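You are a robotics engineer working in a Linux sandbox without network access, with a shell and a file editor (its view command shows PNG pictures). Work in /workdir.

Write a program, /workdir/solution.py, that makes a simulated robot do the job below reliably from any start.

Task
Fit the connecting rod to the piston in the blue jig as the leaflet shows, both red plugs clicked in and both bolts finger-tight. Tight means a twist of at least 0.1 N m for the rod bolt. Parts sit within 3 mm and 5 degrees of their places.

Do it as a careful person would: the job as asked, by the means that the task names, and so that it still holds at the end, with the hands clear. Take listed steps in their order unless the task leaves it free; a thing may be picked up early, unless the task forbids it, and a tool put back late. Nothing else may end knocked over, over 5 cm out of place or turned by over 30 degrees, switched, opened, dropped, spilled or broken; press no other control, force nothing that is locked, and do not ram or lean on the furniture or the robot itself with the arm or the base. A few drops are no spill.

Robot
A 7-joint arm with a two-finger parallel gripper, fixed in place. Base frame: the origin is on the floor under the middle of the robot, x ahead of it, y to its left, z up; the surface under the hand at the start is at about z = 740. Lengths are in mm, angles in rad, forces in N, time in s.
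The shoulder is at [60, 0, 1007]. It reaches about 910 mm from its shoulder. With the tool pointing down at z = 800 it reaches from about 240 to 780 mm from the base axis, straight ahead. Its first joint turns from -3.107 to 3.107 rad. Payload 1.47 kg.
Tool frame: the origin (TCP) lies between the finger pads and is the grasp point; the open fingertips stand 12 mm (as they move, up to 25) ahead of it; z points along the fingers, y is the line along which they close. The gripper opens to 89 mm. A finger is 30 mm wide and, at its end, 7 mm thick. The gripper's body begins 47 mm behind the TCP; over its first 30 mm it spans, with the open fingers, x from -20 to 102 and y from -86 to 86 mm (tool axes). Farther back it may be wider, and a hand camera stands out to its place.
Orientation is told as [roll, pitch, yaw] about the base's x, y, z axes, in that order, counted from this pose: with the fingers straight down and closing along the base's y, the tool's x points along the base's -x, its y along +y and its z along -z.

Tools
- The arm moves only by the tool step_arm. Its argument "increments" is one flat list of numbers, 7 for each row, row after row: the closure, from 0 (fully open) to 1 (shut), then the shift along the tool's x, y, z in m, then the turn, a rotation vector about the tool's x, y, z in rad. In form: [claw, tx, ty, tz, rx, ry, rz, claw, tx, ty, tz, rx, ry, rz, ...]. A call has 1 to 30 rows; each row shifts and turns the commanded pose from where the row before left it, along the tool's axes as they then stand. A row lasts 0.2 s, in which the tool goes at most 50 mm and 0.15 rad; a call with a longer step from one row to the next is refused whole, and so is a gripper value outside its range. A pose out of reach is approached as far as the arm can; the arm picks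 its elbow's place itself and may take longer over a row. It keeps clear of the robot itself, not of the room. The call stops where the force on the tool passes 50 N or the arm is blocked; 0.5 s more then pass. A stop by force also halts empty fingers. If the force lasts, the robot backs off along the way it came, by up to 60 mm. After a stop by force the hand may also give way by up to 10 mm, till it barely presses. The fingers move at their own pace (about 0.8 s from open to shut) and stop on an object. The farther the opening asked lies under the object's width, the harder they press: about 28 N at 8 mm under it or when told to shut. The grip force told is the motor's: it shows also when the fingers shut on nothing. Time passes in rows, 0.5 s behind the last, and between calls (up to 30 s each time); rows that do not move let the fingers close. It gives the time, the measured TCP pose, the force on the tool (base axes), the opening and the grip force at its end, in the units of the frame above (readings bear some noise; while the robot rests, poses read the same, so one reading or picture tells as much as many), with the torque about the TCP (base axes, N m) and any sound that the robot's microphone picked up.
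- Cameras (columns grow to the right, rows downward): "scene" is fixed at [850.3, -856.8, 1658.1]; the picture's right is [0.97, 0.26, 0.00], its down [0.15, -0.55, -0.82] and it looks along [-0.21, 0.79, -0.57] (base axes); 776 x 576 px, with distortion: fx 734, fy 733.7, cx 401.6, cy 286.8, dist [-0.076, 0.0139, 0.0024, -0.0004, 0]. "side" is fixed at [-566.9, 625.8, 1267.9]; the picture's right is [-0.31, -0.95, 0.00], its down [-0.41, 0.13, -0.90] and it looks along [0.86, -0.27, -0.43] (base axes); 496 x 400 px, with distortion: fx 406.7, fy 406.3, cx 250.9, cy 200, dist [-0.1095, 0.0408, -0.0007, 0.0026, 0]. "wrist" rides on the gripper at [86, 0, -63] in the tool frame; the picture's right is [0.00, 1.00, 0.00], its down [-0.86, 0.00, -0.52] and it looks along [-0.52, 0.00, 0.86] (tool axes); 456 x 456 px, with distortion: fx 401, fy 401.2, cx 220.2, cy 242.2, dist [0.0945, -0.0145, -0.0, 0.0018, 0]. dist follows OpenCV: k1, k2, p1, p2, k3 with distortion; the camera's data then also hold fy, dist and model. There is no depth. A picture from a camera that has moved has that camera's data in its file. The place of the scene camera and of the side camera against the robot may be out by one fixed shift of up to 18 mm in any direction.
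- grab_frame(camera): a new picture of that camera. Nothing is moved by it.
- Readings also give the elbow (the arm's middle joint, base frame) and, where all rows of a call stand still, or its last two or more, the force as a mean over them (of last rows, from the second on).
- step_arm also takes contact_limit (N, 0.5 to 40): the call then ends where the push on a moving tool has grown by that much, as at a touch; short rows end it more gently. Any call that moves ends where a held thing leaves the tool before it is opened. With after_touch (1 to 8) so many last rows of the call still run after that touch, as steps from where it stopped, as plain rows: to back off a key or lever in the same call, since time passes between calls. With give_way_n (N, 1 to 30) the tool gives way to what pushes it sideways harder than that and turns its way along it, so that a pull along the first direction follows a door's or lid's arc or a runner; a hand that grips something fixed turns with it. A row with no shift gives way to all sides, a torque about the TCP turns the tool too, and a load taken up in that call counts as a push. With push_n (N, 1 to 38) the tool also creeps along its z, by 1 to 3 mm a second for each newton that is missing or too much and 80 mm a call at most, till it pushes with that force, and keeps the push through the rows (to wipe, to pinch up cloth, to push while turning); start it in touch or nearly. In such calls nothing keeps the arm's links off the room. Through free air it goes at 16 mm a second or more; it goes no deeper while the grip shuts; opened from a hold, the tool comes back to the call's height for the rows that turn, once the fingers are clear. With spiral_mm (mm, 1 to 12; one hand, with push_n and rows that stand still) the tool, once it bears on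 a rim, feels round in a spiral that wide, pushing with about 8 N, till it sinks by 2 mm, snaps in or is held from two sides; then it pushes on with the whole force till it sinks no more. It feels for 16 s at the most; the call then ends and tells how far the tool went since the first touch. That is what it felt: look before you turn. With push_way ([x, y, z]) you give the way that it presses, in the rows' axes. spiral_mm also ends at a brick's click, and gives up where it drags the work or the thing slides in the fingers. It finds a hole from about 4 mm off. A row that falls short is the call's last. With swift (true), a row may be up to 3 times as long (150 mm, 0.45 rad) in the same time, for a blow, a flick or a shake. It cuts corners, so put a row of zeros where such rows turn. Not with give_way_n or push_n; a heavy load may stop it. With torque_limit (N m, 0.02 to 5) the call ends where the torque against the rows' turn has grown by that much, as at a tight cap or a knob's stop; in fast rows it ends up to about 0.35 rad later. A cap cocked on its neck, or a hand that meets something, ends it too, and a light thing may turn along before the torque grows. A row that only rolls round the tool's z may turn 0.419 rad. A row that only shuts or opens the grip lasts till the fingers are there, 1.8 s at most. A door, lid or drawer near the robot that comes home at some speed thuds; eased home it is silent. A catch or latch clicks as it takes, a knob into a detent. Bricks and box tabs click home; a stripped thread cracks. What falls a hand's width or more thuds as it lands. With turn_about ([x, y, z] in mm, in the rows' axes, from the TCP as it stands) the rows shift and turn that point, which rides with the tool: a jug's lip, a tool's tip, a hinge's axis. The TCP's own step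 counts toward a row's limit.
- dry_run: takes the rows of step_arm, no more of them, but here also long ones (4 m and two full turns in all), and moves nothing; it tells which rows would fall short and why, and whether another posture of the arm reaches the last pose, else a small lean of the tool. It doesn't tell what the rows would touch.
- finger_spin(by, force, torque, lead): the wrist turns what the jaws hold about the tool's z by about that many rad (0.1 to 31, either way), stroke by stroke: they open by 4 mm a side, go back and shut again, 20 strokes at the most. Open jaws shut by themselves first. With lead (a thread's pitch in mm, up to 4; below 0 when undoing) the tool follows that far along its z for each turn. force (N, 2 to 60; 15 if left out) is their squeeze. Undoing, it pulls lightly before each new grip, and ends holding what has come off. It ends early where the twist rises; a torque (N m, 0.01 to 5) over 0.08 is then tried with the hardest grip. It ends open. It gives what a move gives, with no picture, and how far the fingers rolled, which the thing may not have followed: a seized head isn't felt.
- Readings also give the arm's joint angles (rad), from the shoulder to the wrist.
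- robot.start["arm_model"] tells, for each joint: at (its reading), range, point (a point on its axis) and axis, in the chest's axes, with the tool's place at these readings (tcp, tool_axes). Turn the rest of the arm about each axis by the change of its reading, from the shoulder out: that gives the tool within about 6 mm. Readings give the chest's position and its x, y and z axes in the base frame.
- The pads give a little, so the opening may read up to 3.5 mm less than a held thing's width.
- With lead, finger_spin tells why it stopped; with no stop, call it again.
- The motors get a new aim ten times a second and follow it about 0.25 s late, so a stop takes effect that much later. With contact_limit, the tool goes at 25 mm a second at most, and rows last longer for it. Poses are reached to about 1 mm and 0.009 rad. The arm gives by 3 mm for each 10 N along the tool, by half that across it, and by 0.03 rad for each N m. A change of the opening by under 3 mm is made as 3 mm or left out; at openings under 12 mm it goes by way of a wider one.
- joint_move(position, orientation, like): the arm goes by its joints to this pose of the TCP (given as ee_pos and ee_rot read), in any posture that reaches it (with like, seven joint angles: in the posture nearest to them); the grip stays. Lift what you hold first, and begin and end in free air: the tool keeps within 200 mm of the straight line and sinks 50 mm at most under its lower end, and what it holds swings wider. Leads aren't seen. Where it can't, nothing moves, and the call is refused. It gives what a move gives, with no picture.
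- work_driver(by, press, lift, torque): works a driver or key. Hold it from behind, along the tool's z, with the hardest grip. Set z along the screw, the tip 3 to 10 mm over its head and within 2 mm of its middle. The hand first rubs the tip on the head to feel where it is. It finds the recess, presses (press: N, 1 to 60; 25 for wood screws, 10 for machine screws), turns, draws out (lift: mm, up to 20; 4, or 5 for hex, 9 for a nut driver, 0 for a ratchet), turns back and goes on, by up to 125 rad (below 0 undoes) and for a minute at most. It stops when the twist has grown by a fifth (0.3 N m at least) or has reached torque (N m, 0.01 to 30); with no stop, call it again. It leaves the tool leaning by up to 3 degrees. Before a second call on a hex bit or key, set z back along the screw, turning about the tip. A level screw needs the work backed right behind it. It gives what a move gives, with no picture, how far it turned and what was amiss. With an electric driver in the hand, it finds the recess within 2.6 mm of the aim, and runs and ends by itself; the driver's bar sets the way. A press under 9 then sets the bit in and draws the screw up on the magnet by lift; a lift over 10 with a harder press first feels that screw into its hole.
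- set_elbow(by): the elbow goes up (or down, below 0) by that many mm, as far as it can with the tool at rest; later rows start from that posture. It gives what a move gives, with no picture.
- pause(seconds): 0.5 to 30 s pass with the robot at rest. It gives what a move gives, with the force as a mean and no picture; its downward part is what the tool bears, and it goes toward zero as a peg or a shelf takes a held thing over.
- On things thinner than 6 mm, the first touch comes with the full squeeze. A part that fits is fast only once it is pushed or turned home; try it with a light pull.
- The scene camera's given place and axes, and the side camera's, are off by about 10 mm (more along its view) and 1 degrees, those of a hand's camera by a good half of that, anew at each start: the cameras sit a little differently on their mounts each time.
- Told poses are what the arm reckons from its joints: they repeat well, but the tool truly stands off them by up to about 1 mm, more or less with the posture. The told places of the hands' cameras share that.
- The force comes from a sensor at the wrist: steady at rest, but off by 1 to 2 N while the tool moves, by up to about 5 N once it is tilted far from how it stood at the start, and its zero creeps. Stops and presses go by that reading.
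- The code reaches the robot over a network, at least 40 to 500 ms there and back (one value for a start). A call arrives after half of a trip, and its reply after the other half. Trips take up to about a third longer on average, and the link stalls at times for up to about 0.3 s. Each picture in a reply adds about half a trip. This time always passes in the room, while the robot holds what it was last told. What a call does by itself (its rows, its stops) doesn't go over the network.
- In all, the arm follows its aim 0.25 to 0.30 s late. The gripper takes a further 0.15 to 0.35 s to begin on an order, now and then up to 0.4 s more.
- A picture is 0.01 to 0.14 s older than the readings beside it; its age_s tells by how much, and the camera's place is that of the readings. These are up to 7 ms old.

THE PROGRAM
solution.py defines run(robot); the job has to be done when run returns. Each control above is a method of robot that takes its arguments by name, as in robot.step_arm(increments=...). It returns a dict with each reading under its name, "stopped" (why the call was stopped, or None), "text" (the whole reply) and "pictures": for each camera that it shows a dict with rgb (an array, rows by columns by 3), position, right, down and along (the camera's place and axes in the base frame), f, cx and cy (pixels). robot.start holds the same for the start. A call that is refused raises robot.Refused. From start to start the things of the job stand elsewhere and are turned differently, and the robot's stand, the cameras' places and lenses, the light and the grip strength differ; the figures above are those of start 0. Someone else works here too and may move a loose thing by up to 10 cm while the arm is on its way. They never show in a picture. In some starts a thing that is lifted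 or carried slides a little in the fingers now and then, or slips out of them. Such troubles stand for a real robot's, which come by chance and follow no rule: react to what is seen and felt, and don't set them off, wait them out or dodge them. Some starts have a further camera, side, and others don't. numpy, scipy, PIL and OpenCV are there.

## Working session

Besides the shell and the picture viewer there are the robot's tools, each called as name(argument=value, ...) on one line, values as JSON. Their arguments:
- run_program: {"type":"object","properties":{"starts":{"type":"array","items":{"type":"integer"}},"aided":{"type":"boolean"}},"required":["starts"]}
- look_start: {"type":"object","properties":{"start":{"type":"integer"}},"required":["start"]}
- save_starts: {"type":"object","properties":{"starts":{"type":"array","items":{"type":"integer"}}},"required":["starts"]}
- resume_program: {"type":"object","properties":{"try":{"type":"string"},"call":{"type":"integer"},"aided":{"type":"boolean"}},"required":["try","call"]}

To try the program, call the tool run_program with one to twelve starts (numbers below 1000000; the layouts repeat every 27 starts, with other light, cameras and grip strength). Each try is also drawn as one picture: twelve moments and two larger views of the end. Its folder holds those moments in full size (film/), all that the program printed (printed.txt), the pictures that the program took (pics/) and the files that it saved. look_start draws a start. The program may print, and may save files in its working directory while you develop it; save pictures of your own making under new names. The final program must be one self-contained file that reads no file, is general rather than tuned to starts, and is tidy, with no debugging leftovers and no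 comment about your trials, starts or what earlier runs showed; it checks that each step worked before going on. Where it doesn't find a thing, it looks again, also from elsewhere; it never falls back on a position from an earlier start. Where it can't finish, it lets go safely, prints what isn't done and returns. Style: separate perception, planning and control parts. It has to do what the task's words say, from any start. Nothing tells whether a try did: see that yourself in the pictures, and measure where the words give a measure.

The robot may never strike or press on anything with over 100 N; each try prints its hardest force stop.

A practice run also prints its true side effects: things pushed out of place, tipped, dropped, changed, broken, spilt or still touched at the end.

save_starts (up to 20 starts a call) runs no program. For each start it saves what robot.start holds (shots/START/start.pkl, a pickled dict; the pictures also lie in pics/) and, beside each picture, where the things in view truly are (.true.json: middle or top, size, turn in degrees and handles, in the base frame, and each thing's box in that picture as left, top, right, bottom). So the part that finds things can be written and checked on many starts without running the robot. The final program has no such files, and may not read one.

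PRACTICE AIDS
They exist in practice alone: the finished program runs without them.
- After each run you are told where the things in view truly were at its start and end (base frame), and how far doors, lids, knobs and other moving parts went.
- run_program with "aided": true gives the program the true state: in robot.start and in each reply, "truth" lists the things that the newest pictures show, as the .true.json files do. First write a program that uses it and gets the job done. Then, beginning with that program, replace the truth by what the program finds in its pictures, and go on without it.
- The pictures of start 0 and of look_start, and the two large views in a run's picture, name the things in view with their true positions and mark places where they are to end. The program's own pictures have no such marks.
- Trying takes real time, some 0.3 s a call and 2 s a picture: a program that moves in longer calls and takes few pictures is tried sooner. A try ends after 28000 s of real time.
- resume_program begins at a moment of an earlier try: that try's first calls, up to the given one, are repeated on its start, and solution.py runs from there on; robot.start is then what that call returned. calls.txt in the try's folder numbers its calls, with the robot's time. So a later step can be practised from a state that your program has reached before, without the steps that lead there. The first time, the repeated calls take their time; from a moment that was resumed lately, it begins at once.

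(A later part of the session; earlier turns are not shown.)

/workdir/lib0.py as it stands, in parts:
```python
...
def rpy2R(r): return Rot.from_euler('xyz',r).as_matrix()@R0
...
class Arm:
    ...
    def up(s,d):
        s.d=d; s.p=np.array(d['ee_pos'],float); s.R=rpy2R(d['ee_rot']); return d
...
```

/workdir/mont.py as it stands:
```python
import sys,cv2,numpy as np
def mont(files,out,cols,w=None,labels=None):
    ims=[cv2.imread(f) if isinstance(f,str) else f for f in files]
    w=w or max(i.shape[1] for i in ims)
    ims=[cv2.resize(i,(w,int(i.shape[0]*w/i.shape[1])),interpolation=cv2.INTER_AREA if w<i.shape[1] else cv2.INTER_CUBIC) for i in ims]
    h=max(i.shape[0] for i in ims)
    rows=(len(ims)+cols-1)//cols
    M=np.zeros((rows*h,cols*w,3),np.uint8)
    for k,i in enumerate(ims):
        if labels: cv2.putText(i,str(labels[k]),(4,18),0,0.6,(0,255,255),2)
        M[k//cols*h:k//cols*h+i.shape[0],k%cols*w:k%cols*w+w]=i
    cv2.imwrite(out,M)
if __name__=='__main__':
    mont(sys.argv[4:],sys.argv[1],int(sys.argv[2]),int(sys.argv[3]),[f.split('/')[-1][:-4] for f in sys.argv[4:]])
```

View /workdir/v/a.png

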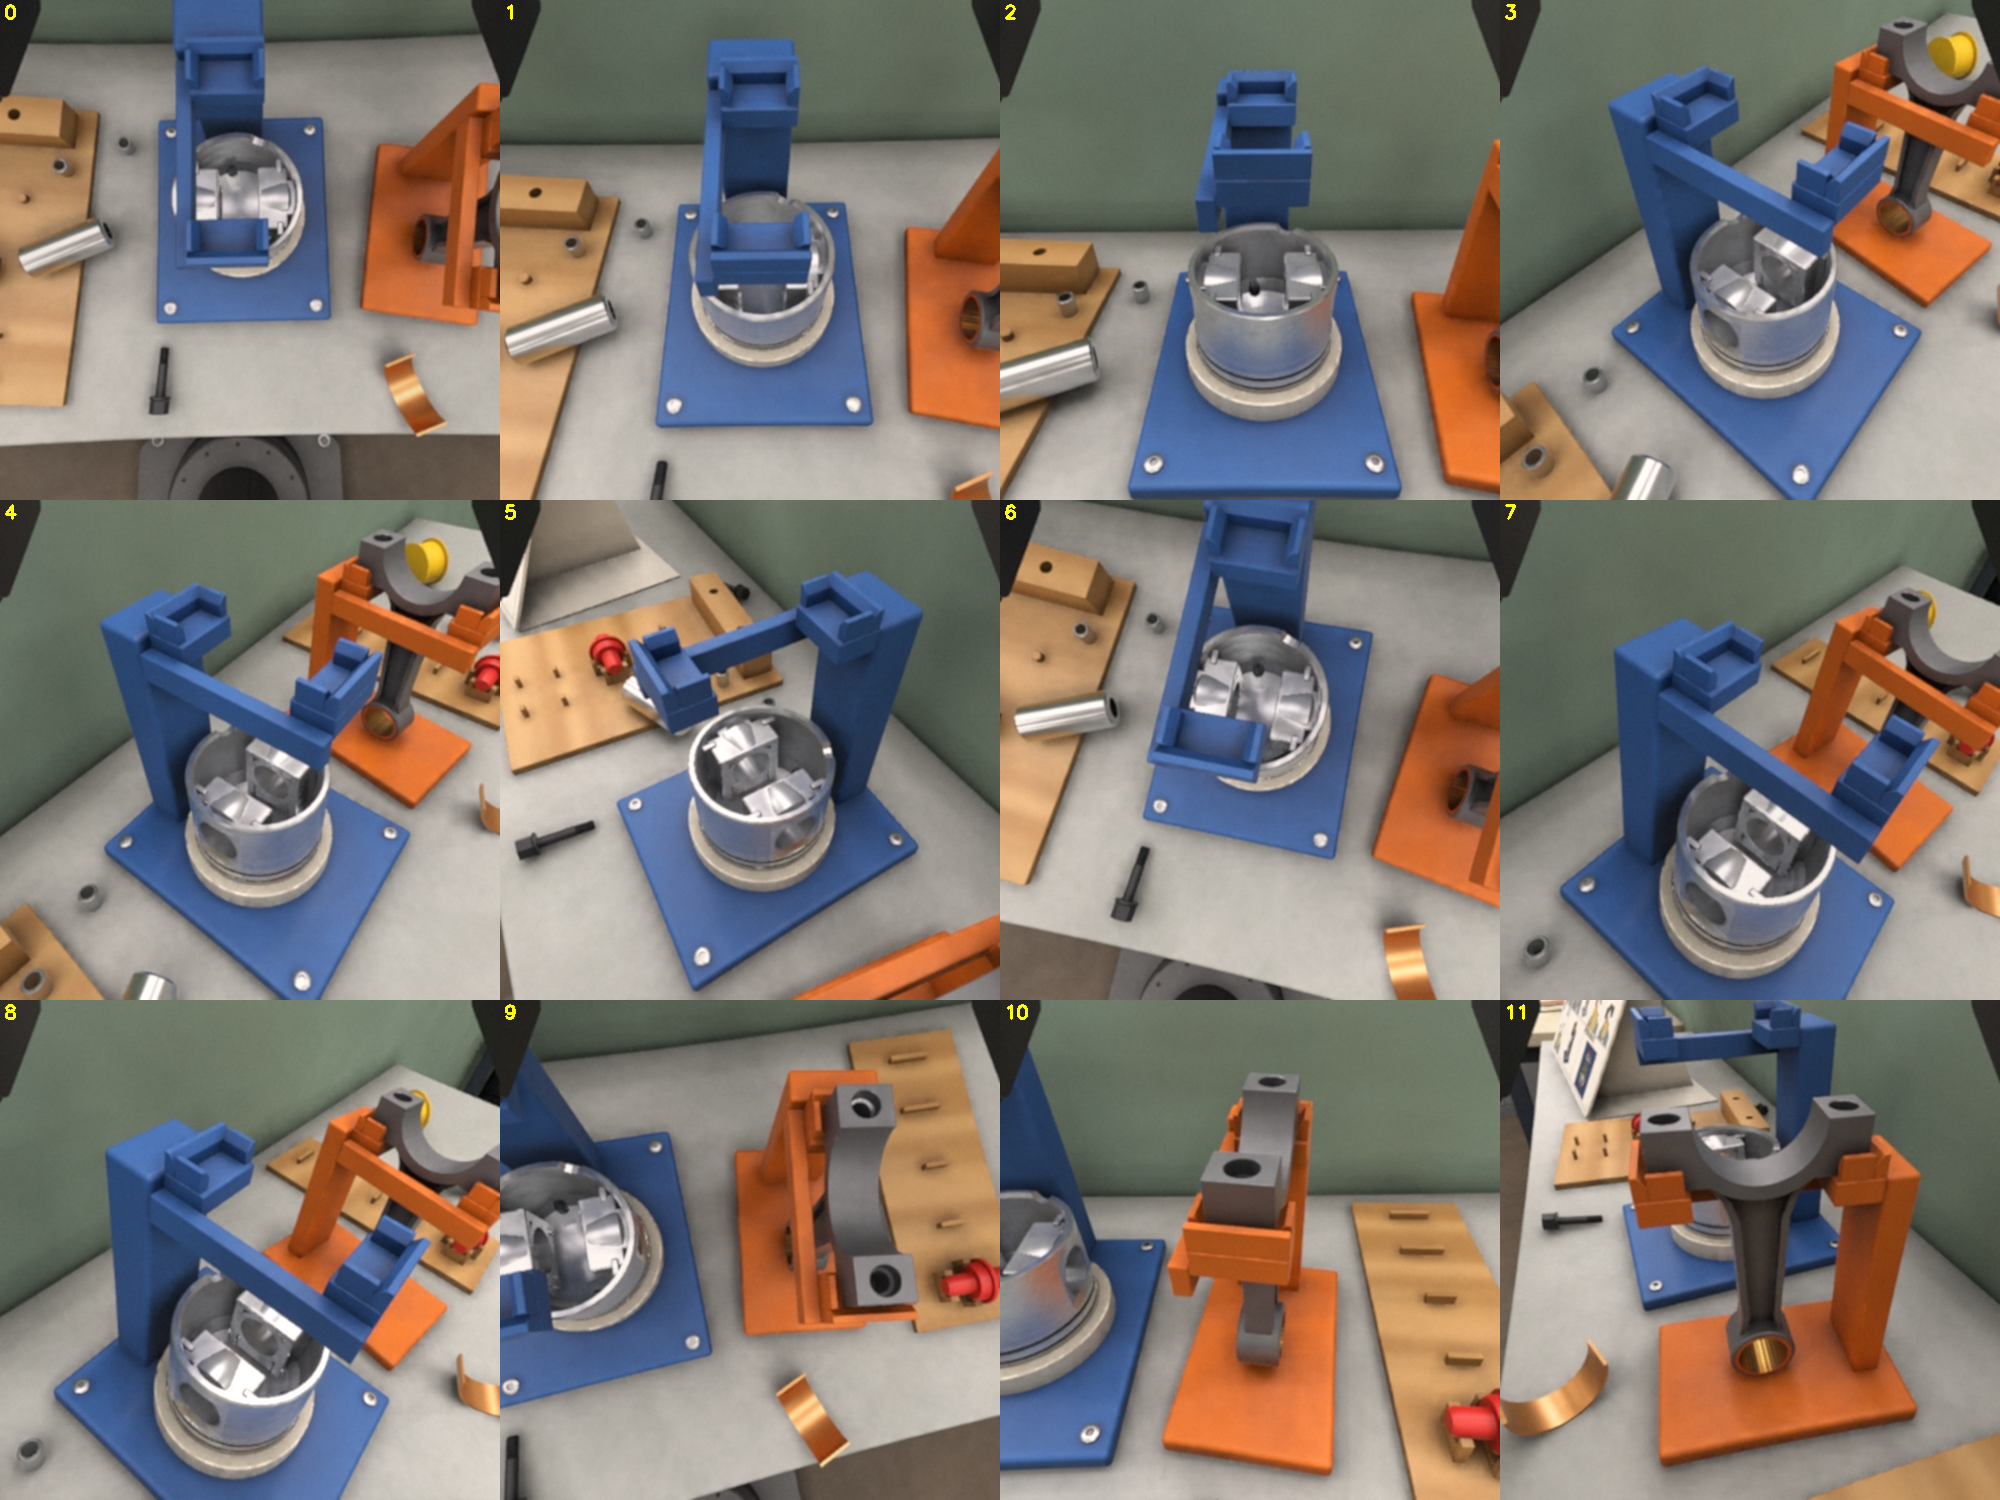

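View /workdir/v/b.png

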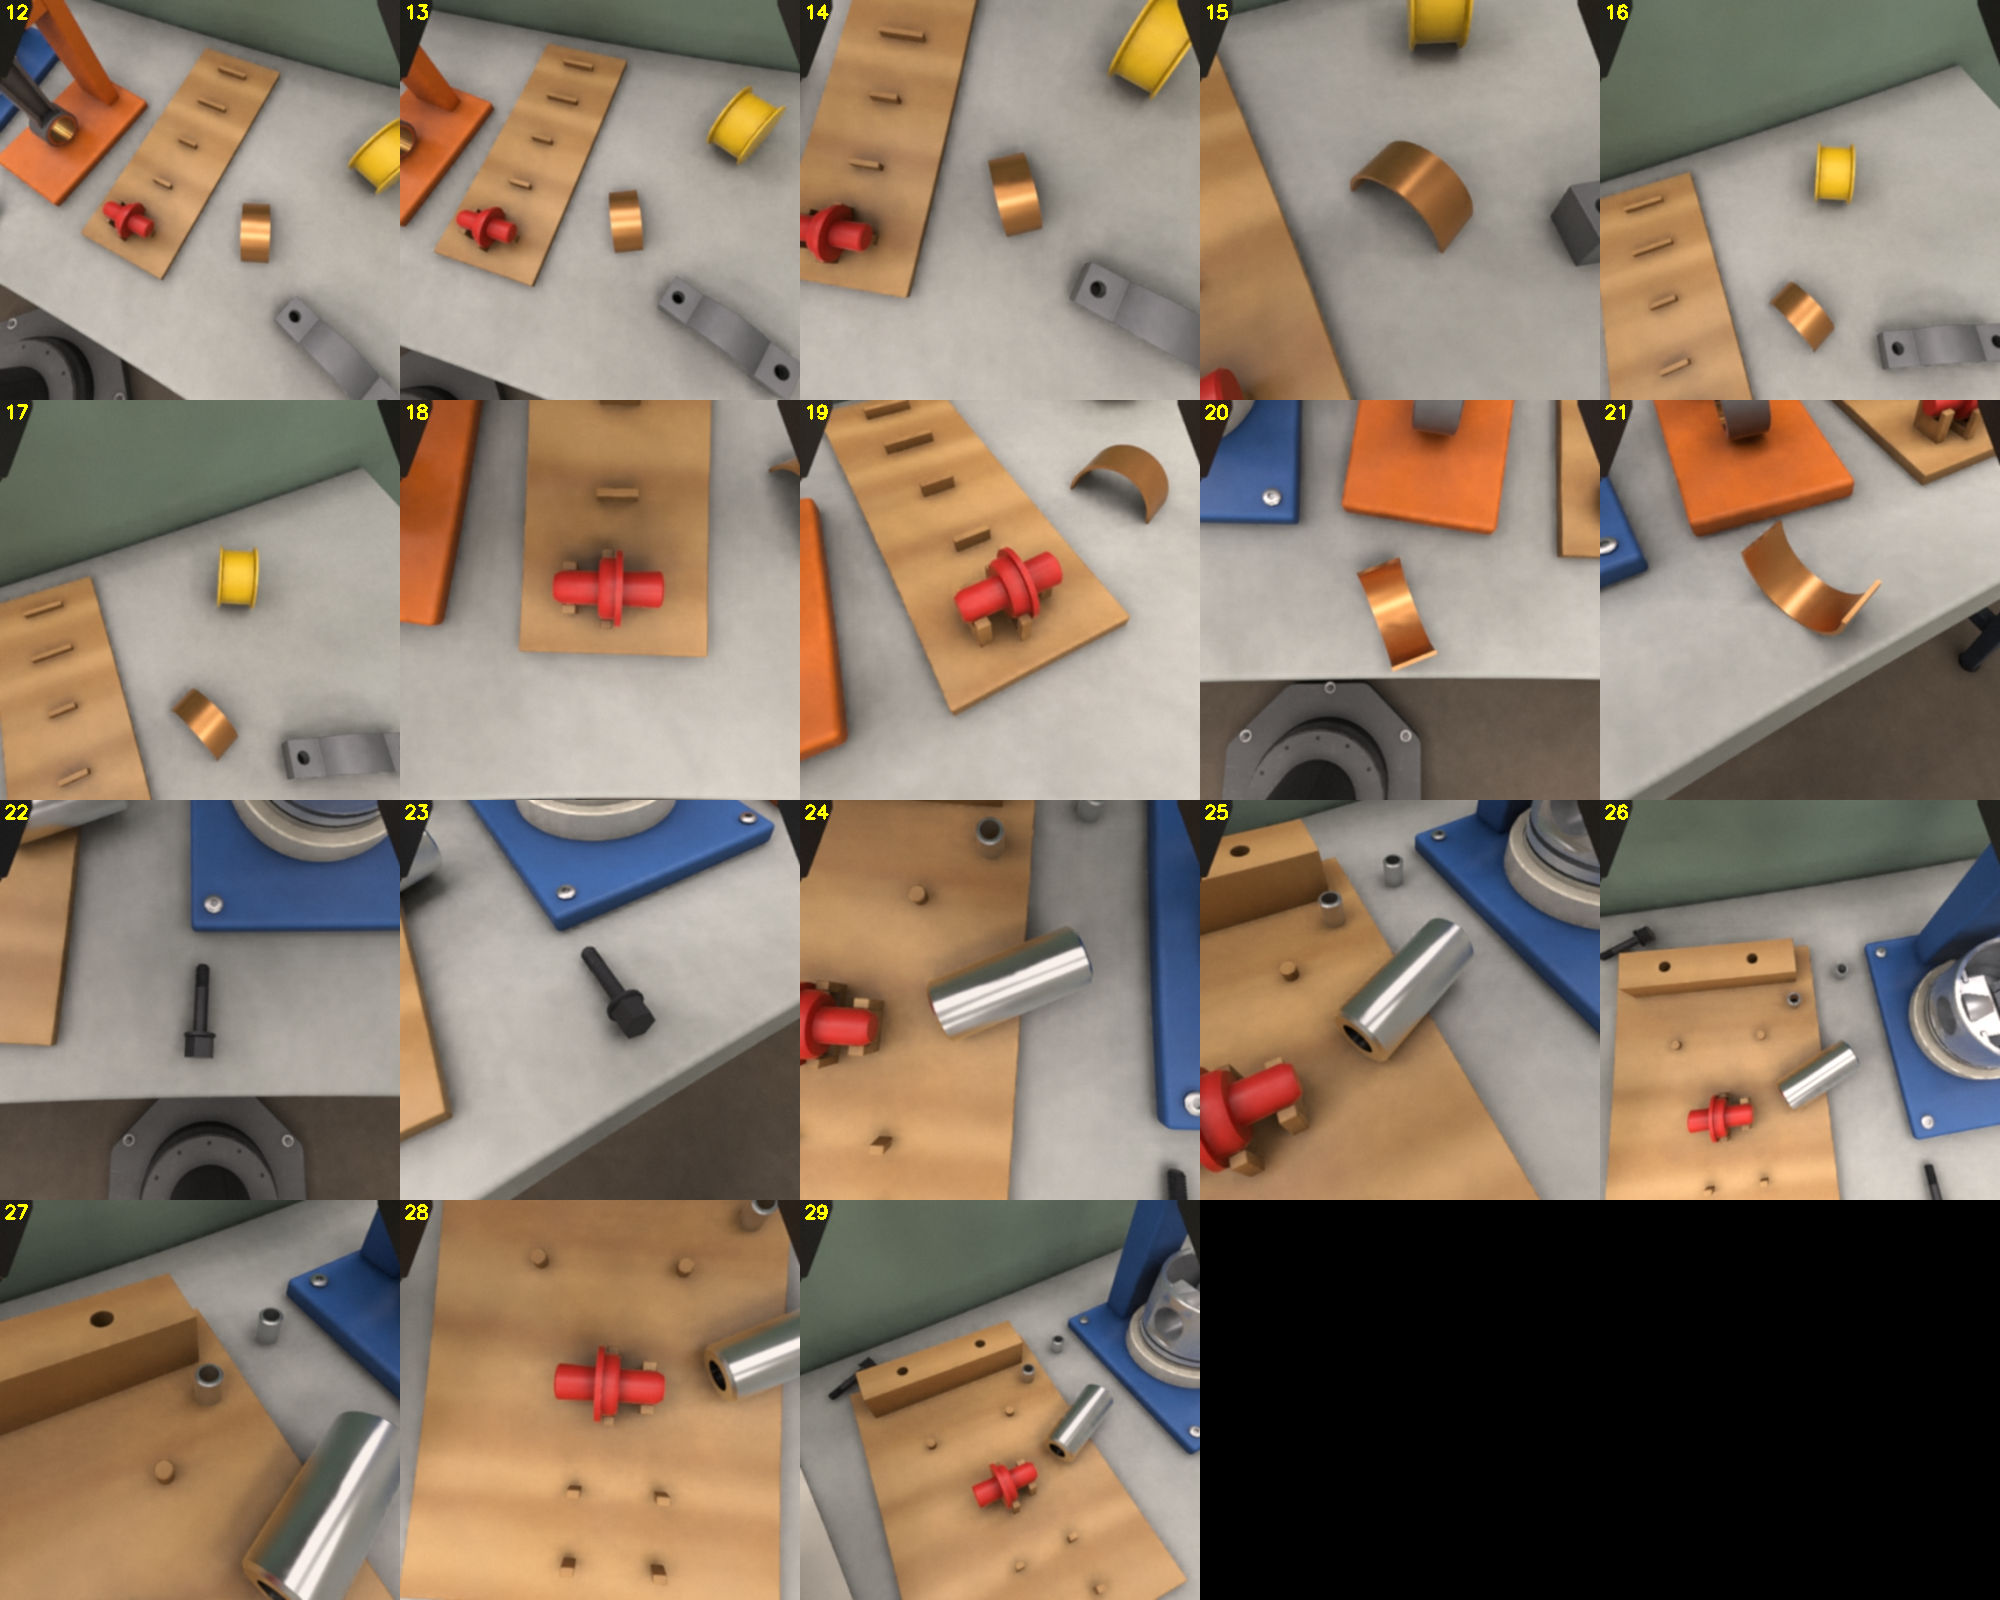

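```bash
cd /workdir; python3 - <<'E'
import pickle,numpy as np
from lib0 import *
np.set_printoptions(precision=4,suppress=True,linewidth=150)
for i in range(0,27,2):
    d=pickle.load(open(f'shots/{i}/start.pkl','rb')); print(i,d['joint angles'],d['elbow'])
S=pickle.load(open('runs/006_start4/shots.pkl','rb'))
M=[];T=[]
for s in S:
    c=s['pictures']['wrist']; R=rpy2R(s['pose']['ee_rot']); p=np.array(s['pose']['ee_pos'])
    C=np.array([c['right'],c['down'],c['along']]).T
    M.append(R.T@C); T.append(R.T@(c['position']-p))
print(np.mean(M,0),np.std(M,0),np.mean(T,0),np.std(T,0))
print(S[0]['pose']['text'])
E
pip list 2>/dev/null | head -40; which gcc g++ cc
```

```text
0 [1.347, -0.068, 0.023, 1.569, 0.002, 1.639, -1.772] [66.1, 31.9, 1303.1]
2 [-0.806, -0.19, 0.014, 1.937, 0.002, 1.395, 2.347] [58.2, 3.0, 1304.8]
4 [-1.658, -0.806, 0.894, 1.993, 0.606, 1.698, 2.283] [117.2, 184.0, 1233.8]
6 [1.529, -0.627, -0.831, 1.869, -0.452, 1.71, -2.407] [93.1, -143.9, 1265.0]
8 [-0.693, -0.302, 0.403, 1.792, 0.122, 1.63, 2.84] [42.2, 41.8, 1301.0]
10 [-0.613, -0.442, 0.026, 1.974, 0.012, 1.607, 2.555] [-3.0, 45.9, 1294.1]
12 [1.26, -0.326, 0.019, 1.894, 0.005, 1.574, -1.866] [44.9, -42.0, 1301.0]
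14 [1.119, -0.401, -0.442, 1.88, -0.168, 1.627, -2.442] [49.0, -73.2, 1295.1]
16 [1.274, -0.723, -0.902, 1.815, -0.562, 1.789, -2.763] [50.1, -174.1, 1248.1]
18 [1.662, -0.351, -0.967, 1.73, -0.288, 1.613, -2.429] [109.9, -68.0, 1292.1]
20 [1.047, -0.412, 0.005, 2.009, 0.002, 1.545, -2.089] [25.0, -60.0, 1296.1]
22 [0.77, -0.374, 0.002, 1.89, 0.0, 1.625, -2.37] [18.1, -40.1, 1299.0]
24 [1.648, -0.37, -0.935, 1.714, -0.297, 1.651, -2.419] [108.1, -73.0, 1291.0]
26 [0.902, 0.066, 0.016, 1.59, -0.002, 1.485, -2.225] [104.0, 57.0, 1296.1]
[[-0.0006 -0.857  -0.5153]
 [ 1.     -0.0009  0.0003]
 [-0.0007 -0.5153  0.857 ]] [[0.001  0.001  0.0016]
 [0.     0.0011 0.0016]
 [0.0016 0.0016 0.001 ]] [ 86.4587   0.2646 -63.5464] [0.1873 0.2228 0.281 ]
clock: 6.1
ee_pos: [472.0, -53.7, 1036.7]
ee_rot: [-0.004, 0.394, -0.016]
contact_force: [0.3, -0.5, -0.5]
moment: [0.09, 0.05, -0.04]
opening: 88.8
grip_force: 0.0
joint angles: [-2.08, -0.731, 1.496, 1.628, 0.499, 1.901, 2.515]
elbow: [199.8, 142.9, 1227.8]
joints allow a turn about the tool's z of: [1.222, -5.934]
the wrist leant on something, up to 39 N
chest position: [0.2, -0.1, 1007.0]
chest axes: [[1.0, 0.0, 0.0], [0.0, 1.0, 0.0], [0.0, 0.0, 1.0]]
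hardest press of base, trunk or arm so far: 49 N
stops so far: 3, the hardest at 50 N
stopped in row 2: the arm was blocked (hand on something outside); the commanded pose is now the measured onewhich: no gcc in (/usr/local/sbin:/usr/local/bin:/usr/sbin:/usr/bin:/sbin:/bin)
which: no g++ in (/usr/local/sbin:/usr/local/bin:/usr/sbin:/usr/bin:/sbin:/bin)
which: no cc in (/usr/local/sbin:/usr/local/bin:/usr/sbin:/usr/bin:/sbin:/bin)
```

View /workdir/runs/006_start4/film.png

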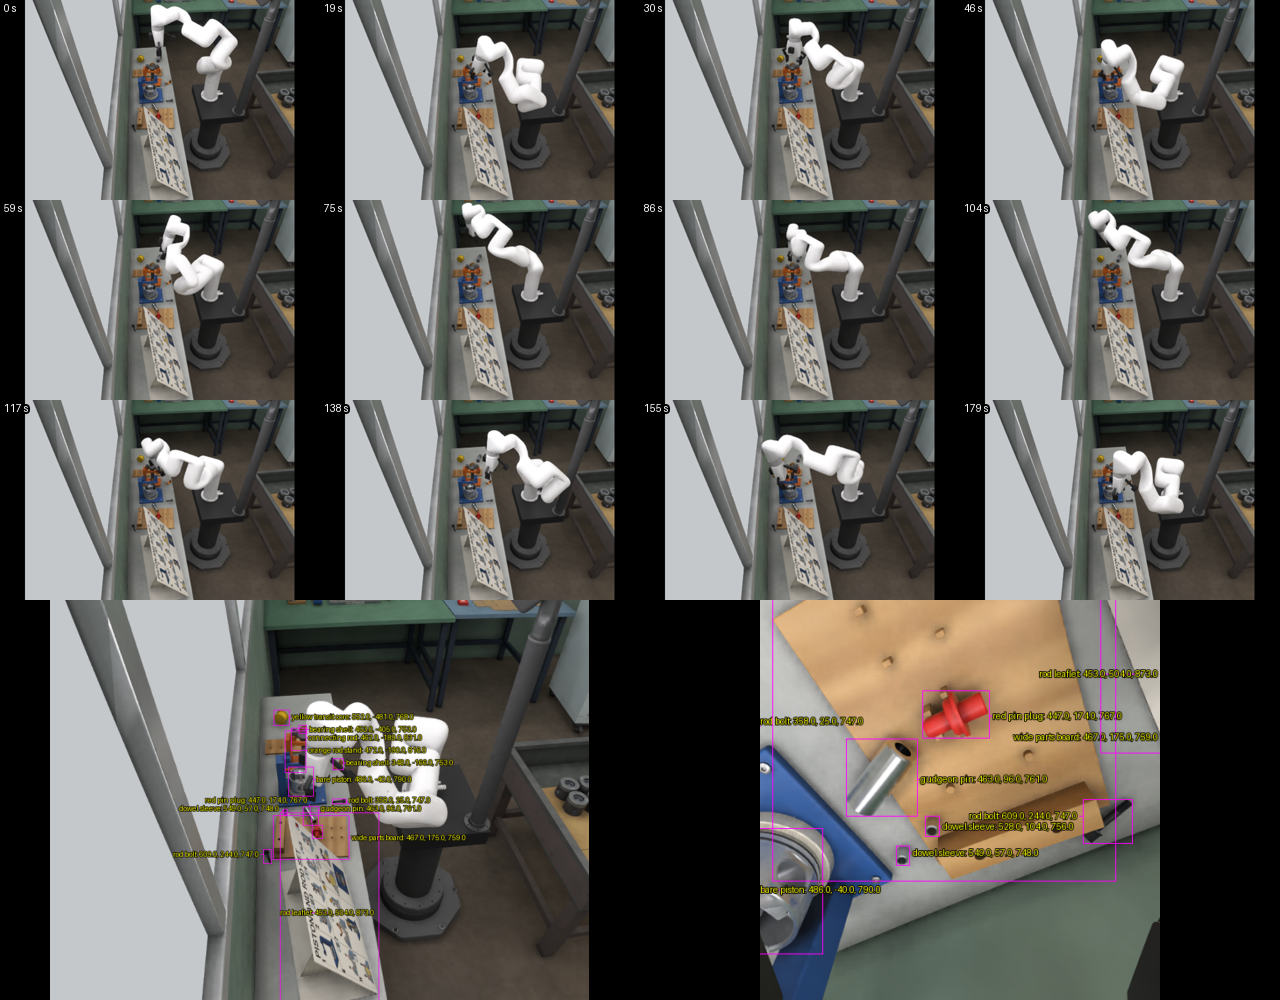

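```bash
cd /workdir; mkdir -p src
cat > src/a_geom.py <<'E'
"""Fits the connecting rod to the piston in the blue jig, step by step as the leaflet shows.

Lengths are in mm, angles in rad, poses are 4 x 4 matrices in the base frame.
The jig frame has its origin on the bench under the piston, x to the right along the
gudgeon pin, y towards the wall and z up.
"""
import itertools
import math

import cv2
import numpy as np
from scipy import ndimage
from scipy.spatial.transform import Rotation

# ======================================================================================
# Geometry
# ======================================================================================

X, Y, Z = np.eye(3)
TOOL_DOWN = np.diag([-1.0, 1.0, -1.0])
rad = np.radians


def unit(v):
    v = np.asarray(v, float)
    return v / np.maximum(np.linalg.norm(v, axis=-1, keepdims=True), 1e-12)


def turn(rotvec):
    return Rotation.from_rotvec(rotvec).as_matrix()


def rotvec(R):
    return Rotation.from_matrix(R).as_rotvec()


def pose(p=(0, 0, 0), R=None):
    T = np.eye(4)
    T[:3, 3] = p
    if R is not None:
        T[:3, :3] = R
    return T


def spin(axis, angle):
    return pose(R=turn(np.asarray(axis) * angle))


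def shifted(T, d):
    """T moved by d, given in the frame that T is given in."""
    return pose(T[:3, 3] + d, T[:3, :3])


def inv(T):
    return pose(-T[:3, :3].T @ T[:3, 3], T[:3, :3].T)


def apply(T, points):
    return np.asarray(points, float) @ T[:3, :3].T + T[:3, 3]


def twist(v):
    """The small motion with shift v[:3] and turn v[3:]."""
    return pose(v[:3], turn(v[3:]))


def frame_from(z, y):
    """Rotation whose z axis is z and whose y axis is as near to y as may be."""
    z = unit(z)
    y = unit(y - z * np.dot(y, z))
    return np.column_stack([np.cross(y, z), y, z])


def heading(v):
    return math.atan2(v[1], v[0])


def level(angle):
    return np.array([math.cos(angle), math.sin(angle), 0.0])


def angle_between(a, b):
    return math.acos(float(np.clip(np.dot(unit(a), unit(b)), -1, 1)))


def gap(A, B):
    """Distance and angle between two poses."""
    return np.linalg.norm(A[:3, 3] - B[:3, 3]), np.linalg.norm(rotvec(A[:3, :3].T @ B[:3, :3]))


def between(A, B, s):
    return pose(A[:3, 3] + s * (B[:3, 3] - A[:3, 3]),
                A[:3, :3] @ turn(s * rotvec(A[:3, :3].T @ B[:3, :3])))


E
cat > src/p1_kin.py <<'E'
# ======================================================================================
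# Planning
# ======================================================================================

class Kinematics:
    """Forward and inverse kinematics of the arm, for many postures at once."""

    MARGIN = np.array([0.1, 0.1, 0.1, 0.55, 0.15, 0.15, 0.2])

    def __init__(self, start):
        model = start["arm_model"]
        chest = pose(start["chest position"], np.array(start["chest axes"]).T)
        self.zero = np.array(model["at"])
        self.points = apply(chest, model["point"])
        self.axes = unit(np.array(model["axis"]) @ chest[:3, :3].T)
        axes = Rotation.from_matrix(np.array(model["tool_axes"]).T).as_matrix()
        self.tool = chest @ pose(model["tcp"], axes)
        self.low, self.high = np.array(model["range"]).T
        self.shoulder = self.points[1]
        self.cross = np.array([np.cross(np.eye(3), a) for a in self.axes])

    def forward(self, q):
        """Tool poses, and a point and the axis of each joint."""
        q = np.atleast_2d(q) - self.zero
        n = len(q)
        R, t = np.tile(np.eye(3), (n, 1, 1)), np.zeros((n, 3))
        points, axes = np.empty((n, 7, 3)), np.empty((n, 7, 3))
        for i, K in enumerate(self.cross):
            points[:, i], axes[:, i] = R @ self.points[i] + t, R @ self.axes[i]
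            s, c = np.sin(q[:, i, None, None]), np.cos(q[:, i, None, None])
            R = R @ (np.eye(3) + s * K + (1 - c) * (K @ K))
            t = points[:, i] - R @ self.points[i]
        T = np.tile(np.eye(4), (n, 1, 1))
        T[:, :3, :3], T[:, :3, 3] = R @ self.tool[:3, :3], R @ self.tool[:3, 3] + t
        return T, points, axes

    def refine(self, goals, q, rounds=25):
        """Postures near q that reach the goals, joint 3 held; and whether they do."""
        q = np.array(q, float)
        free = [0, 1, 3, 4, 5, 6]
        error = np.zeros((len(q), 6))
        busy = np.arange(len(q))
        for _ in range(rounds):
            T, points, axes = self.forward(q[busy])
            G = goals[busy]
            error[busy, :3] = (G[:, :3, 3] - T[:, :3, 3]) / 300
            error[busy, 3:] = rotvec(G[:, :3, :3] @ T[:, :3, :3].transpose(0, 2, 1))
            J = np.concatenate([np.cross(axes, T[:, None, :3, 3] - points) / 300, axes], 2)[:, free]
            step = np.linalg.solve(J @ J.transpose(0, 2, 1) + 4e-4 * np.eye(6),
                                   J @ error[busy, :, None])[..., 0]
            step /= np.maximum(1, np.abs(step).max(1, keepdims=True) / 0.5)
            q[busy[:, None], free] += step
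            q[:, 3] = np.maximum(q[:, 3], self.low[3] + self.MARGIN[3] - 0.02)
            busy = busy[np.abs(error[busy]).max(1) > 3e-4]
            if not len(busy):
                break
        return q, np.abs(error).max(1) < 1e-3

    def within_limits(self, q):
        return np.all((q > self.low + self.MARGIN) & (q < self.high - self.MARGIN), axis=-1)

    def solve(self, goals, swing=0.0):
        """Elbow-up postures for the goals, with joint 3 at swing; and which of them are valid."""
        goals = np.asarray(goals).reshape(-1, 4, 4)
        wrist = goals[:, :3, 3] - 250 * goals[:, :3, 2] - self.shoulder
        q = np.tile([0.0, 0.35, swing, 1.35, 0.0, 1.4, 0.0], (len(goals), 1))
        q[:, 0] = np.arctan2(wrist[:, 1], wrist[:, 0]) - 0.7 * swing
        T = self.forward(q)[0]
        D = T[:, :3, :3].transpose(0, 2, 1) @ goals[:, :3, :3]
        q[:, 6] = np.arctan2(D[:, 1, 0] - D[:, 0, 1], D[:, 0, 0] + D[:, 1, 1])
        q, reached = self.refine(goals, q)
        q[:, [0, 4, 6]] = (q[:, [0, 4, 6]] + np.pi) % (2 * np.pi) - np.pi
        return q, reached & self.within_limits(q)


E
cat > t_kin.py <<'E'
exec(open('src/a_geom.py').read()+open('src/p1_kin.py').read())
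import pickle,time
np.set_printoptions(precision=3,suppress=True,linewidth=150)
d=pickle.load(open('shots/4/start.pkl','rb')); K=Kinematics(d)
S=pickle.load(open('runs/006_start4/shots.pkl','rb'))
q=np.array([s['pose']['joint angles'] for s in S]); T,_,_=K.forward(q)
print(np.abs(T[:,:3,3]-np.array([s['pose']['ee_pos'] for s in S])).max(0))
for tilt in (0,10,20,30,40,50,60):
    G=np.array([pose([r,0,770],turn(-Y*rad(tilt))@turn(Z*np.pi)@TOOL_DOWN) for r in range(300,1000,5)])
    t=time.time();q,ok=K.solve(G); r=np.arange(300,1000,5)[ok]; print(tilt,r.min(),r.max(),len(r),q[ok][-1],time.time()-t)
E
python3 t_kin.py
```

```text
[0.722 0.888 0.664]
0 435 780 70 [-0.     1.251  0.     0.635  0.     1.255  0.   ] 0.015213489532470703
10 475 825 71 [-0.     1.339  0.     0.521  0.     1.107  0.   ] 0.013721704483032227
20 510 860 71 [-0.     1.328  0.     0.611  0.     0.854  0.   ] 0.01325535774230957
30 540 890 71 [-0.     1.357  0.     0.643  0.     0.617  0.   ] 0.012895822525024414
40 560 915 72 [-0.     1.44   0.     0.594  0.     0.41  -0.   ] 0.013021469116210938
50 560 930 75 [-0.     1.526  0.     0.548  0.     0.194 -0.   ] 0.013157844543457031
60 550 930 77 [-0.     1.546  0.     0.641 -0.    -0.092  0.   ] 0.01356363296508789
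```

```bash
cd /workdir; python3 - <<'E'
s=open('src/p1_kin.py').read()
s=s.replace("    MARGIN = np.array([0.1, 0.1, 0.1, 0.55, 0.15, 0.15, 0.2])\n","    ABOVE_LOW = np.array([0.1, 0.1, 0.1, 0.6, 0.15, 0.15, 0.2])\n    BELOW_HIGH = np.array([0.1, 0.1, 0.1, 0.08, 0.15, 0.15, 0.2])\n")
s=s.replace("self.low[3] + self.MARGIN[3] - 0.02","self.low[3] + self.ABOVE_LOW[3] - 0.02")
s=s.replace("(q > self.low + self.MARGIN) & (q < self.high - self.MARGIN)","(q > self.low + self.ABOVE_LOW) & (q < self.high - self.BELOW_HIGH)")
open('src/p1_kin.py','w').write(s)
E
python3 t_kin.py
cat > devlib.py <<'E'
import pickle
class Dev:
    def __init__(s,robot):
        s.r=robot; s.K=Kinematics(robot.start); s.up(robot.start); s.claw=0.; s.shots=[]
    def up(s,d):
        s.d=d; s.T=pose(d['ee_pos'],Rotation.from_euler('xyz',d['ee_rot']).as_matrix()@TOOL_DOWN); s.q=np.array(d['joint angles']); return d
    def rows(s,G,step=45,ang=.14,A=None):
        A=s.T if A is None else A
        dp=G[:3,3]-A[:3,3]; rv=rotvec(A[:3,:3].T@G[:3,:3])
        n=max(1,math.ceil(np.linalg.norm(dp)/step),math.ceil(np.linalg.norm(rv)/ang))
        out=[];Rc=A[:3,:3]
        for i in range(n):
            out.append([s.claw,*(Rc.T@dp/n/1000),*(rv/n)]); Rc=Rc@turn(rv/n)
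        return out
    def go(s,G,step=45,**kw):
        rows=s.rows(G,step)
        for i in range(0,len(rows),30):
            d=s.up(s.r.step_arm(increments=[float(x) for r in rows[i:i+30] for x in r],**kw))
            if d['stopped']: print('stopped',d['stopped']); break
        return d
    def jump(s,G):
        q,ok=s.K.solve(G)
        if not ok[0]: print('no ik',q[0].round(2)); return None
        t=s.d['clock']
        try:
            d=s.up(s.r.joint_move(position=G[:3,3].tolist(),orientation=Rotation.from_matrix(G[:3,:3]@TOOL_DOWN).as_euler('xyz').tolist(),like=q[0].tolist()))
        except s.r.Refused as e:
            print('refused',e); return None
        print('jump',np.round(gap(s.T,G),3),(s.q-q[0]).round(2),round(d['clock']-t,1),d['stopped'])
        return d
    def grip(s,opening):
        s.claw=float(np.clip(1-opening/88.8,0,1)); return s.up(s.r.step_arm(increments=[s.claw,0,0,0,0,0,0]))
    def snap(s,cam='wrist',tag=None):
        d=s.r.grab_frame(camera=cam); d['pose']=s.d; d['tag']=tag; s.shots.append(d); return d
    def save(s,name='shots.pkl'):
        pickle.dump(s.shots,open(name,'wb'))
MOUNT=pose([86.4,0,-63.4],np.array([[0,1,0],[-.857,0,-.5153],[-.5153,0,.857]]).T)
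MOUNT[:3,:3]=Rotation.from_matrix(MOUNT[:3,:3]).as_matrix()
def viewpose(t,az,tilt,dist):
    """camera looks toward azimuth az; tool tilted by tilt (positive: camera looks more level)"""
    R=turn(Z*az)@turn(-Y*tilt)@TOOL_DOWN
    C=R@MOUNT[:3,:3]
    return pose(np.asarray(t)-C[:,2]*dist-R@MOUNT[:3,3],R)
E
cat > e3.py <<'E'
def run(robot):
    a=Dev(robot)
    J=pose([486,-40,740],turn(-Z*np.pi/2))
    a.jump(pose([400,-40,1100],turn(Z*np.pi/2)@TOOL_DOWN))
    def view(t,az,tilt,dist,tag=None):
        G=J@viewpose(t,rad(az),rad(tilt),dist)
        w=apply(inv(J)@G,[[0,0,-250],[102,0,-63]])
        if w[0,1]>95 or w[1,1]>130 or G[2,3]<950: print('skip',az,tilt,dist,w.round(),G[2,3]); return
        if a.jump(G): a.snap(tag=tag)
    for az in (60,30,0,-30,-60,-90,-120,-150,180,150,120):
        view([0,0,90],az,0,260,'jig')
        view([0,0,60],az,15 if -20<az<200 or az==-150 else -20,300,'jig')
    for az in (120,180,-90,0,60):
        view([150,-20,100],az,0,260,'stand')
        view([150,-20,70],az,25 if az>=0 else -20,280,'stand')
    a.grip(0); a.snap(tag='closed'); a.snap('scene');a.snap('side')
    for o in (12,24,40,60):
        print(a.grip(o)['opening']); a.snap(tag='open%d'%o)
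    a.save()
E
cat src/a_geom.py src/p1_kin.py devlib.py e3.py > solution.py
```

```text
[0.722 0.888 0.664]
0 300 780 97 [-0.     1.251  0.     0.635  0.     1.255  0.   ] 0.016846895217895508
10 335 820 98 [-0.     1.255  0.     0.677  0.     1.035  0.   ] 0.014940738677978516
20 375 860 98 [-0.     1.328  0.     0.611  0.     0.854  0.   ] 0.01340937614440918
30 395 890 100 [-0.     1.357  0.     0.643  0.     0.617  0.   ] 0.013330698013305664
40 405 915 103 [-0.     1.44   0.     0.594  0.     0.41  -0.   ] 0.013100385665893555
50 395 930 108 [-0.     1.526  0.     0.548  0.     0.194 -0.   ] 0.013347148895263672
60 480 930 91 [-0.     1.546  0.     0.641 -0.    -0.092  0.   ] 0.014030218124389648
```

run_program(starts=[4])

```text
start 4: the program ran to its end; ended at 69 s after 65 calls; force stops 0; side effects: none; picture: runs/007_start4/film.png
truly, at the start (base frame, mm): connecting rod middle [461.0, -188.0, 831.0], turned -99.0 degrees; rod bearing cap middle [390.0, -494.0, 757.0], turned -19.0 degrees; bare piston middle [486.0, -40.0, 790.0], turned -90.0 degrees; gudgeon pin middle [463.0, 96.0, 761.0], turned 112.0 degrees; bearing shell middle [348.0, -166.0, 753.0], turned -69.0 degrees; bearing shell middle [453.0, -405.0, 753.0], turned -68.0 degrees; yellow transit core middle [552.0, -481.0, 768.0], turned 63.0 degrees; dowel sleeve middle [549.0, 57.0, 748.0], turned -148.0 degrees; dowel sleeve middle [528.0, 104.0, 756.0], turned 123.0 degrees; red pin plug middle [447.0, 174.0, 767.0], turned 79.0 degrees; red pin plug middle [411.0, -304.0, 767.0], turned 81.0 degrees; rod bolt middle [609.0, 244.0, 747.0], turned 50.0 degrees; rod bolt middle [358.0, 25.0, 747.0], turned -61.0 degrees; orange rod stand middle [471.0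, -189.0, 816.0], turned -99.0 degrees; narrow parts board middle [501.0, -310.0, 753.0], turned -92.0 degrees; wide parts board middle [467.0, 175.0, 759.0], turned -94.0 degrees
truly, at the end (base frame, mm): connecting rod middle [461.0, -188.0, 831.0], turned -99.0 degrees; rod bearing cap middle [390.0, -494.0, 757.0], turned -19.0 degrees; bare piston middle [486.0, -40.0, 790.0], turned -90.0 degrees; gudgeon pin middle [463.0, 96.0, 761.0], turned 112.0 degrees; bearing shell middle [348.0, -166.0, 753.0], turned -69.0 degrees; bearing shell middle [453.0, -405.0, 753.0], turned -68.0 degrees; yellow transit core middle [552.0, -481.0, 768.0], turned 63.0 degrees; dowel sleeve middle [549.0, 57.0, 748.0], turned -148.0 degrees; dowel sleeve middle [528.0, 104.0, 756.0], turned 123.0 degrees; red pin plug middle [447.0, 174.0, 767.0], turned 79.0 degrees; red pin plug middle [411.0, -304.0, 767.0], turned 81.0 degrees; rod bolt middle [609.0, 244.0, 747.0], turned 50.0 degrees; rod bolt middle [358.0, 25.0, 747.0], turned -61.0 degrees; orange rod stand middle [471.0, -189.0, 816.0], turned -99.0 degrees; narrow parts board middle [501.0, -310.0, 753.0], turned -92.0 degrees; wide parts board middle [467.0, 175.0, 759.0], turned -94.0 degrees
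jump [0.768 0.003] [-0.01  0.    0.01  0.    0.    0.   -0.  ] 2.6 None
jump [0.025 0.002] [ 0.02 -0.   -0.02 -0.   -0.01  0.    0.  ] 5.5 None
jump [0.684 0.004] [-0.    0.    0.01 -0.    0.    0.    0.  ] 1.7 None
jump [0.872 0.003] [ 0.06 -0.   -0.06 -0.   -0.01  0.    0.01] 1.8 None
jump [0.972 0.003] [ 0.   -0.    0.    0.   -0.   -0.    0.01] 1.7 None
jump [0.419 0.004] [ 0.02  0.   -0.02 -0.   -0.    0.01  0.  ] 1.6 None
jump [0.47  0.003] [-0.16 -0.    0.16  0.    0.01 -0.01 -0.01] 1.7 None
jump [0.661 0.002] [-0. -0.  0. -0.  0.  0. -0.] 1.5 None
jump [0.91  0.002] [ 0.02 -0.   -0.02 -0.   -0.01  0.    0.  ] 1.8 None
jump [0.119 0.003] [-0.17 -0.    0.16 -0.    0.    0.   -0.  ] 2.3 None
jump [0.807 0.006] [ 0.02 -0.   -0.02  0.   -0.   -0.    0.  ] 1.7 None
skip -90 0 260 [[ -0.  48. 499.]
 [ -0. 150. 312.]] 989.4218839669934
jump [0.515 0.004] [ 0.    0.   -0.   -0.   -0.01  0.    0.01] 2.0 None
jump [0.389 0.002] [-0.05 -0.    0.05 -0.   -0.    0.    0.  ] 1.9 None
jump [0.31  0.002] [-0.01 -0.    0.01 -0.    0.    0.   -0.  ] 1.8 None
jump [0.744 0.003] [ 0.07  0.   -0.07 -0.01 -0.    0.    0.  ] 1.7 None
jump [0.407 0.002] [ 0.02  0.   -0.02 -0.    0.01  0.   -0.01] 1.8 None
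jump [0.252 0.004] [-0.01  0.    0.01 -0.    0.    0.   -0.01] 2.1 None
jump [0.479 0.003] [ 0.14  0.   -0.14 -0.    0.    0.01 -0.01] 1.7 None
jump [0.699 0.006] [-0.03 -0.    0.03 -0.    0.    0.   -0.01] 2.2 None
jump [0.737 0.004] [ 0.01  0.   -0.01 -0.   -0.    0.   -0.  ] 1.8 None
jump [0.343 0.003] [-0.01 -0.    0.01  0.   -0.   -0.    0.  ] 2.5 None
jump [0.507 0.004] [ 0.01 -0.   -0.01  0.   -0.   -0.   -0.  ] 1.6 None
jump [0.23  0.002] [ 0.02 -0.   -0.02 -0.   -0.    0.    0.  ] 2.6 None
skip 120 25 280 [[ 266. -222.  432.]
 [ 273. -233.  220.]] 945.5561906456369
jump [0.715 0.004] [ 0.07  0.   -0.07  0.    0.    0.   -0.  ] 2.5 None
skip 180 25 280 [[383. -20. 432.]
 [396. -20. 220.]] 945.5561906456369
jump [0.709 0.004] [ 0.01 -0.   -0.01  0.    0.   -0.   -0.  ] 3.0 None
jump [1.163 0.003] [ 0.03  0.   -0.02 -0.   -0.02 -0.    0.01] 2.6 None
jump [0.413 0.003] [ 0.01 -0.   -0.01  0.   -0.   -0.   -0.  ] 3.5 None
skip 0 25 280 [[-83. -20. 432.]
 [-96. -20. 220.]] 945.5561906456369
no ik [-0.43 -0.25  0.    2.21  0.    1.18 -3.05]
skip 60 25 280 [[  34. -222.  432.]
 [  27. -233.  220.]] 945.5561906456369
11.9
24.0
40.0
59.9
```

```bash
cd /workdir; cat > meas.py <<'E'
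exec(open('src/a_geom.py').read())
import pickle
from scipy.optimize import least_squares
from mont import mont
np.set_printoptions(precision=2,suppress=True,linewidth=150)
def camT(c): return pose(c['position'],Rotation.from_matrix(np.array([c['right'],c['down'],c['along']]).T).as_matrix())
def proj(c,T,P):
    Q=apply(inv(T),P); x=Q[...,0]/Q[...,2]; y=Q[...,1]/Q[...,2]; k1,k2,p1,p2,_=c['dist']; r=x*x+y*y; g=1+k1*r+k2*r*r
    return np.stack([c['f']*(x*g+2*p1*x*y+p2*(r+2*x*x))+c['cx'],c['fy']*(y*g+p1*(r+2*y*y)+2*p2*x*y)+c['cy']],-1)
def load(f): return [s['pictures']['wrist'] for s in pickle.load(open(f,'rb')) if 'wrist' in s['pictures']]
def ortho(c,T,o,u,v,ur,vr,s=6,grid=10):
    a=np.arange(ur[0],ur[1],1/s); b=np.arange(vr[1],vr[0],-1/s)
    P=np.asarray(o)+a[None,:,None]*np.asarray(u)+b[:,None,None]*np.asarray(v)
    uv=proj(c,T,P).astype(np.float32); im=cv2.remap(c['rgb'][...,::-1].copy(),uv[...,0],uv[...,1],cv2.INTER_CUBIC)
    im=np.clip(255*(im/255.)**0.75,0,255).astype(np.uint8)
    for x in range(int(math.ceil(ur[0]/grid))*grid,int(ur[1]),grid):
        cv2.putText(im,str(x),(int((x-ur[0])*s)-8,12),0,.38,(0,255,255),1)
        for y in range(int(math.ceil(vr[0]/grid))*grid,int(vr[1]),grid):
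            cv2.drawMarker(im,(int((x-ur[0])*s),int((vr[1]-y)*s)),(0,255,0),cv2.MARKER_CROSS,5)
    for y in range(int(math.ceil(vr[0]/grid))*grid,int(vr[1]),grid): cv2.putText(im,str(y),(0,int((vr[1]-y)*s)+4),0,.38,(0,255,255),1)
    return im
E
cat > m1.py <<'E'
exec(open('meas.py').read())
C=load('runs/007_start4/shots.pkl')[:27]+load('runs/006_start4/shots.pkl')[:12]
J=pose([486,-40,740],turn(-Z*np.pi/2))
obs=[]
for i,c in enumerate(C):
    im=c['rgb'].astype(float); blue=(im[...,2]-im[...,0])/(im.sum(2)+20)
    m=blue>0.11; holes=ndimage.binary_fill_holes(m)&~m; L,n=ndimage.label(holes)
    cs=[]
    for k in range(1,n+1):
        r=L==k
        if 15<r.sum()<600:
            rr=ndimage.binary_dilation(r,iterations=2); ring=ndimage.binary_dilation(rr,iterations=2)&~rr
            d=im[...,0]-im[...,2]; b=np.median(d[ring]); w=np.clip((d-b)/(-b),0,1)*rr
            cs.append(ndimage.center_of_mass(w)[::-1])
    for k,(x,y) in enumerate([(-50,-65),(50,-65),(50,65),(-50,65)]):
        uv=proj(c,camT(c),apply(J,[x,y,13]))
        if cs:
            d=np.linalg.norm(np.array(cs)-uv,axis=1)
            if d.min()<25: obs.append((i,k,cs[d.argmin()]))
print(len(obs))
def res(v):
    P=v[6:].reshape(4,3); D=twist(v[:6])
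    return np.concatenate([proj(C[i],camT(C[i])@D,apply(J,P[k]))-uv for i,k,uv in obs])
v0=np.r_[np.zeros(6),np.array([(-50,-65,13),(50,-65,13),(50,65,13),(-50,65,13)]).ravel()]
r=least_squares(res,v0,loss='soft_l1',f_scale=.5)
print(r.x[:3],np.degrees(r.x[3:6]),r.x[6:].reshape(4,3)); e=res(r.x).reshape(-1,2)
print(np.median(np.abs(e)))
for i in range(len(C)): print(i,[tuple(x.round(1).tolist()) for x,o in zip(e,obs) if o[0]==i])
np.save('D4.npy',twist(r.x[:6]))
E
python3 m1.py
```

```text
69
[-0.54 -0.54 19.39] [0.33 0.53 0.33] [[-58.8  -74.34  13.75]
 [ 57.05 -74.19  13.78]
 [ 57.03  71.48  13.33]
 [-58.98  71.55  13.17]]
0.17155947248883763
0 [(0.1, 0.3)]
1 [(0.2, -0.1)]
2 [(-0.0, -0.1), (-0.1, 0.0)]
3 [(0.3, 0.1), (0.3, -0.1)]
4 [(-0.0, 0.8), (-0.3, 0.5)]
5 [(-0.0, 0.0), (-0.2, 0.1)]
6 []
7 [(0.3, -0.3), (-0.0, 0.2)]
8 [(-0.1, 0.1), (25.7, 8.1)]
9 [(-0.2, 0.2), (-3.0, -1.5), (0.0, 0.1)]
10 [(0.2, -0.2), (0.1, -0.1), (0.4, -0.1), (0.1, -0.3)]
11 [(-0.1, 0.3), (-0.1, 0.6)]
12 [(-0.4, 0.0), (-0.4, -0.2)]
13 [(-0.3, -0.0)]
14 [(-0.2, -0.3), (0.2, -0.2)]
15 [(0.1, -0.6), (0.2, -0.1)]
16 []
17 [(-0.5, -0.1), (-0.1, 0.0)]
18 [(-0.3, -0.3), (-0.1, -0.8)]
19 [(-0.2, 0.1), (-0.1, 0.1)]
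20 [(0.2, 0.0), (0.1, -0.1)]
21 [(-0.7, -0.0)]
22 []
23 [(0.2, -0.5), (0.1, -0.4)]
24 [(0.0, -0.2), (-0.1, 0.1)]
25 [(-0.2, -0.0), (-0.2, 0.2)]
26 [(-0.2, -0.1), (-0.2, 0.1)]
27 [(-0.0, -0.1), (-0.1, 0.2), (0.0, 0.4), (-0.7, 0.3)]
28 [(0.2, 0.1), (0.3, 0.5), (0.4, 0.3)]
29 []
30 [(0.3, -0.2)]
31 [(-0.4, -0.1), (0.1, -0.2)]
32 [(0.5, 0.3), (0.5, 0.5)]
33 [(0.1, -0.2), (0.0, 0.0), (0.1, -0.0)]
34 [(-0.1, -0.3)]
35 [(-0.5, -0.1)]
36 [(-0.1, -0.1), (-0.2, -0.0)]
37 [(1.1, 0.2), (0.7, -0.2)]
38 [(0.5, 0.4)]
```

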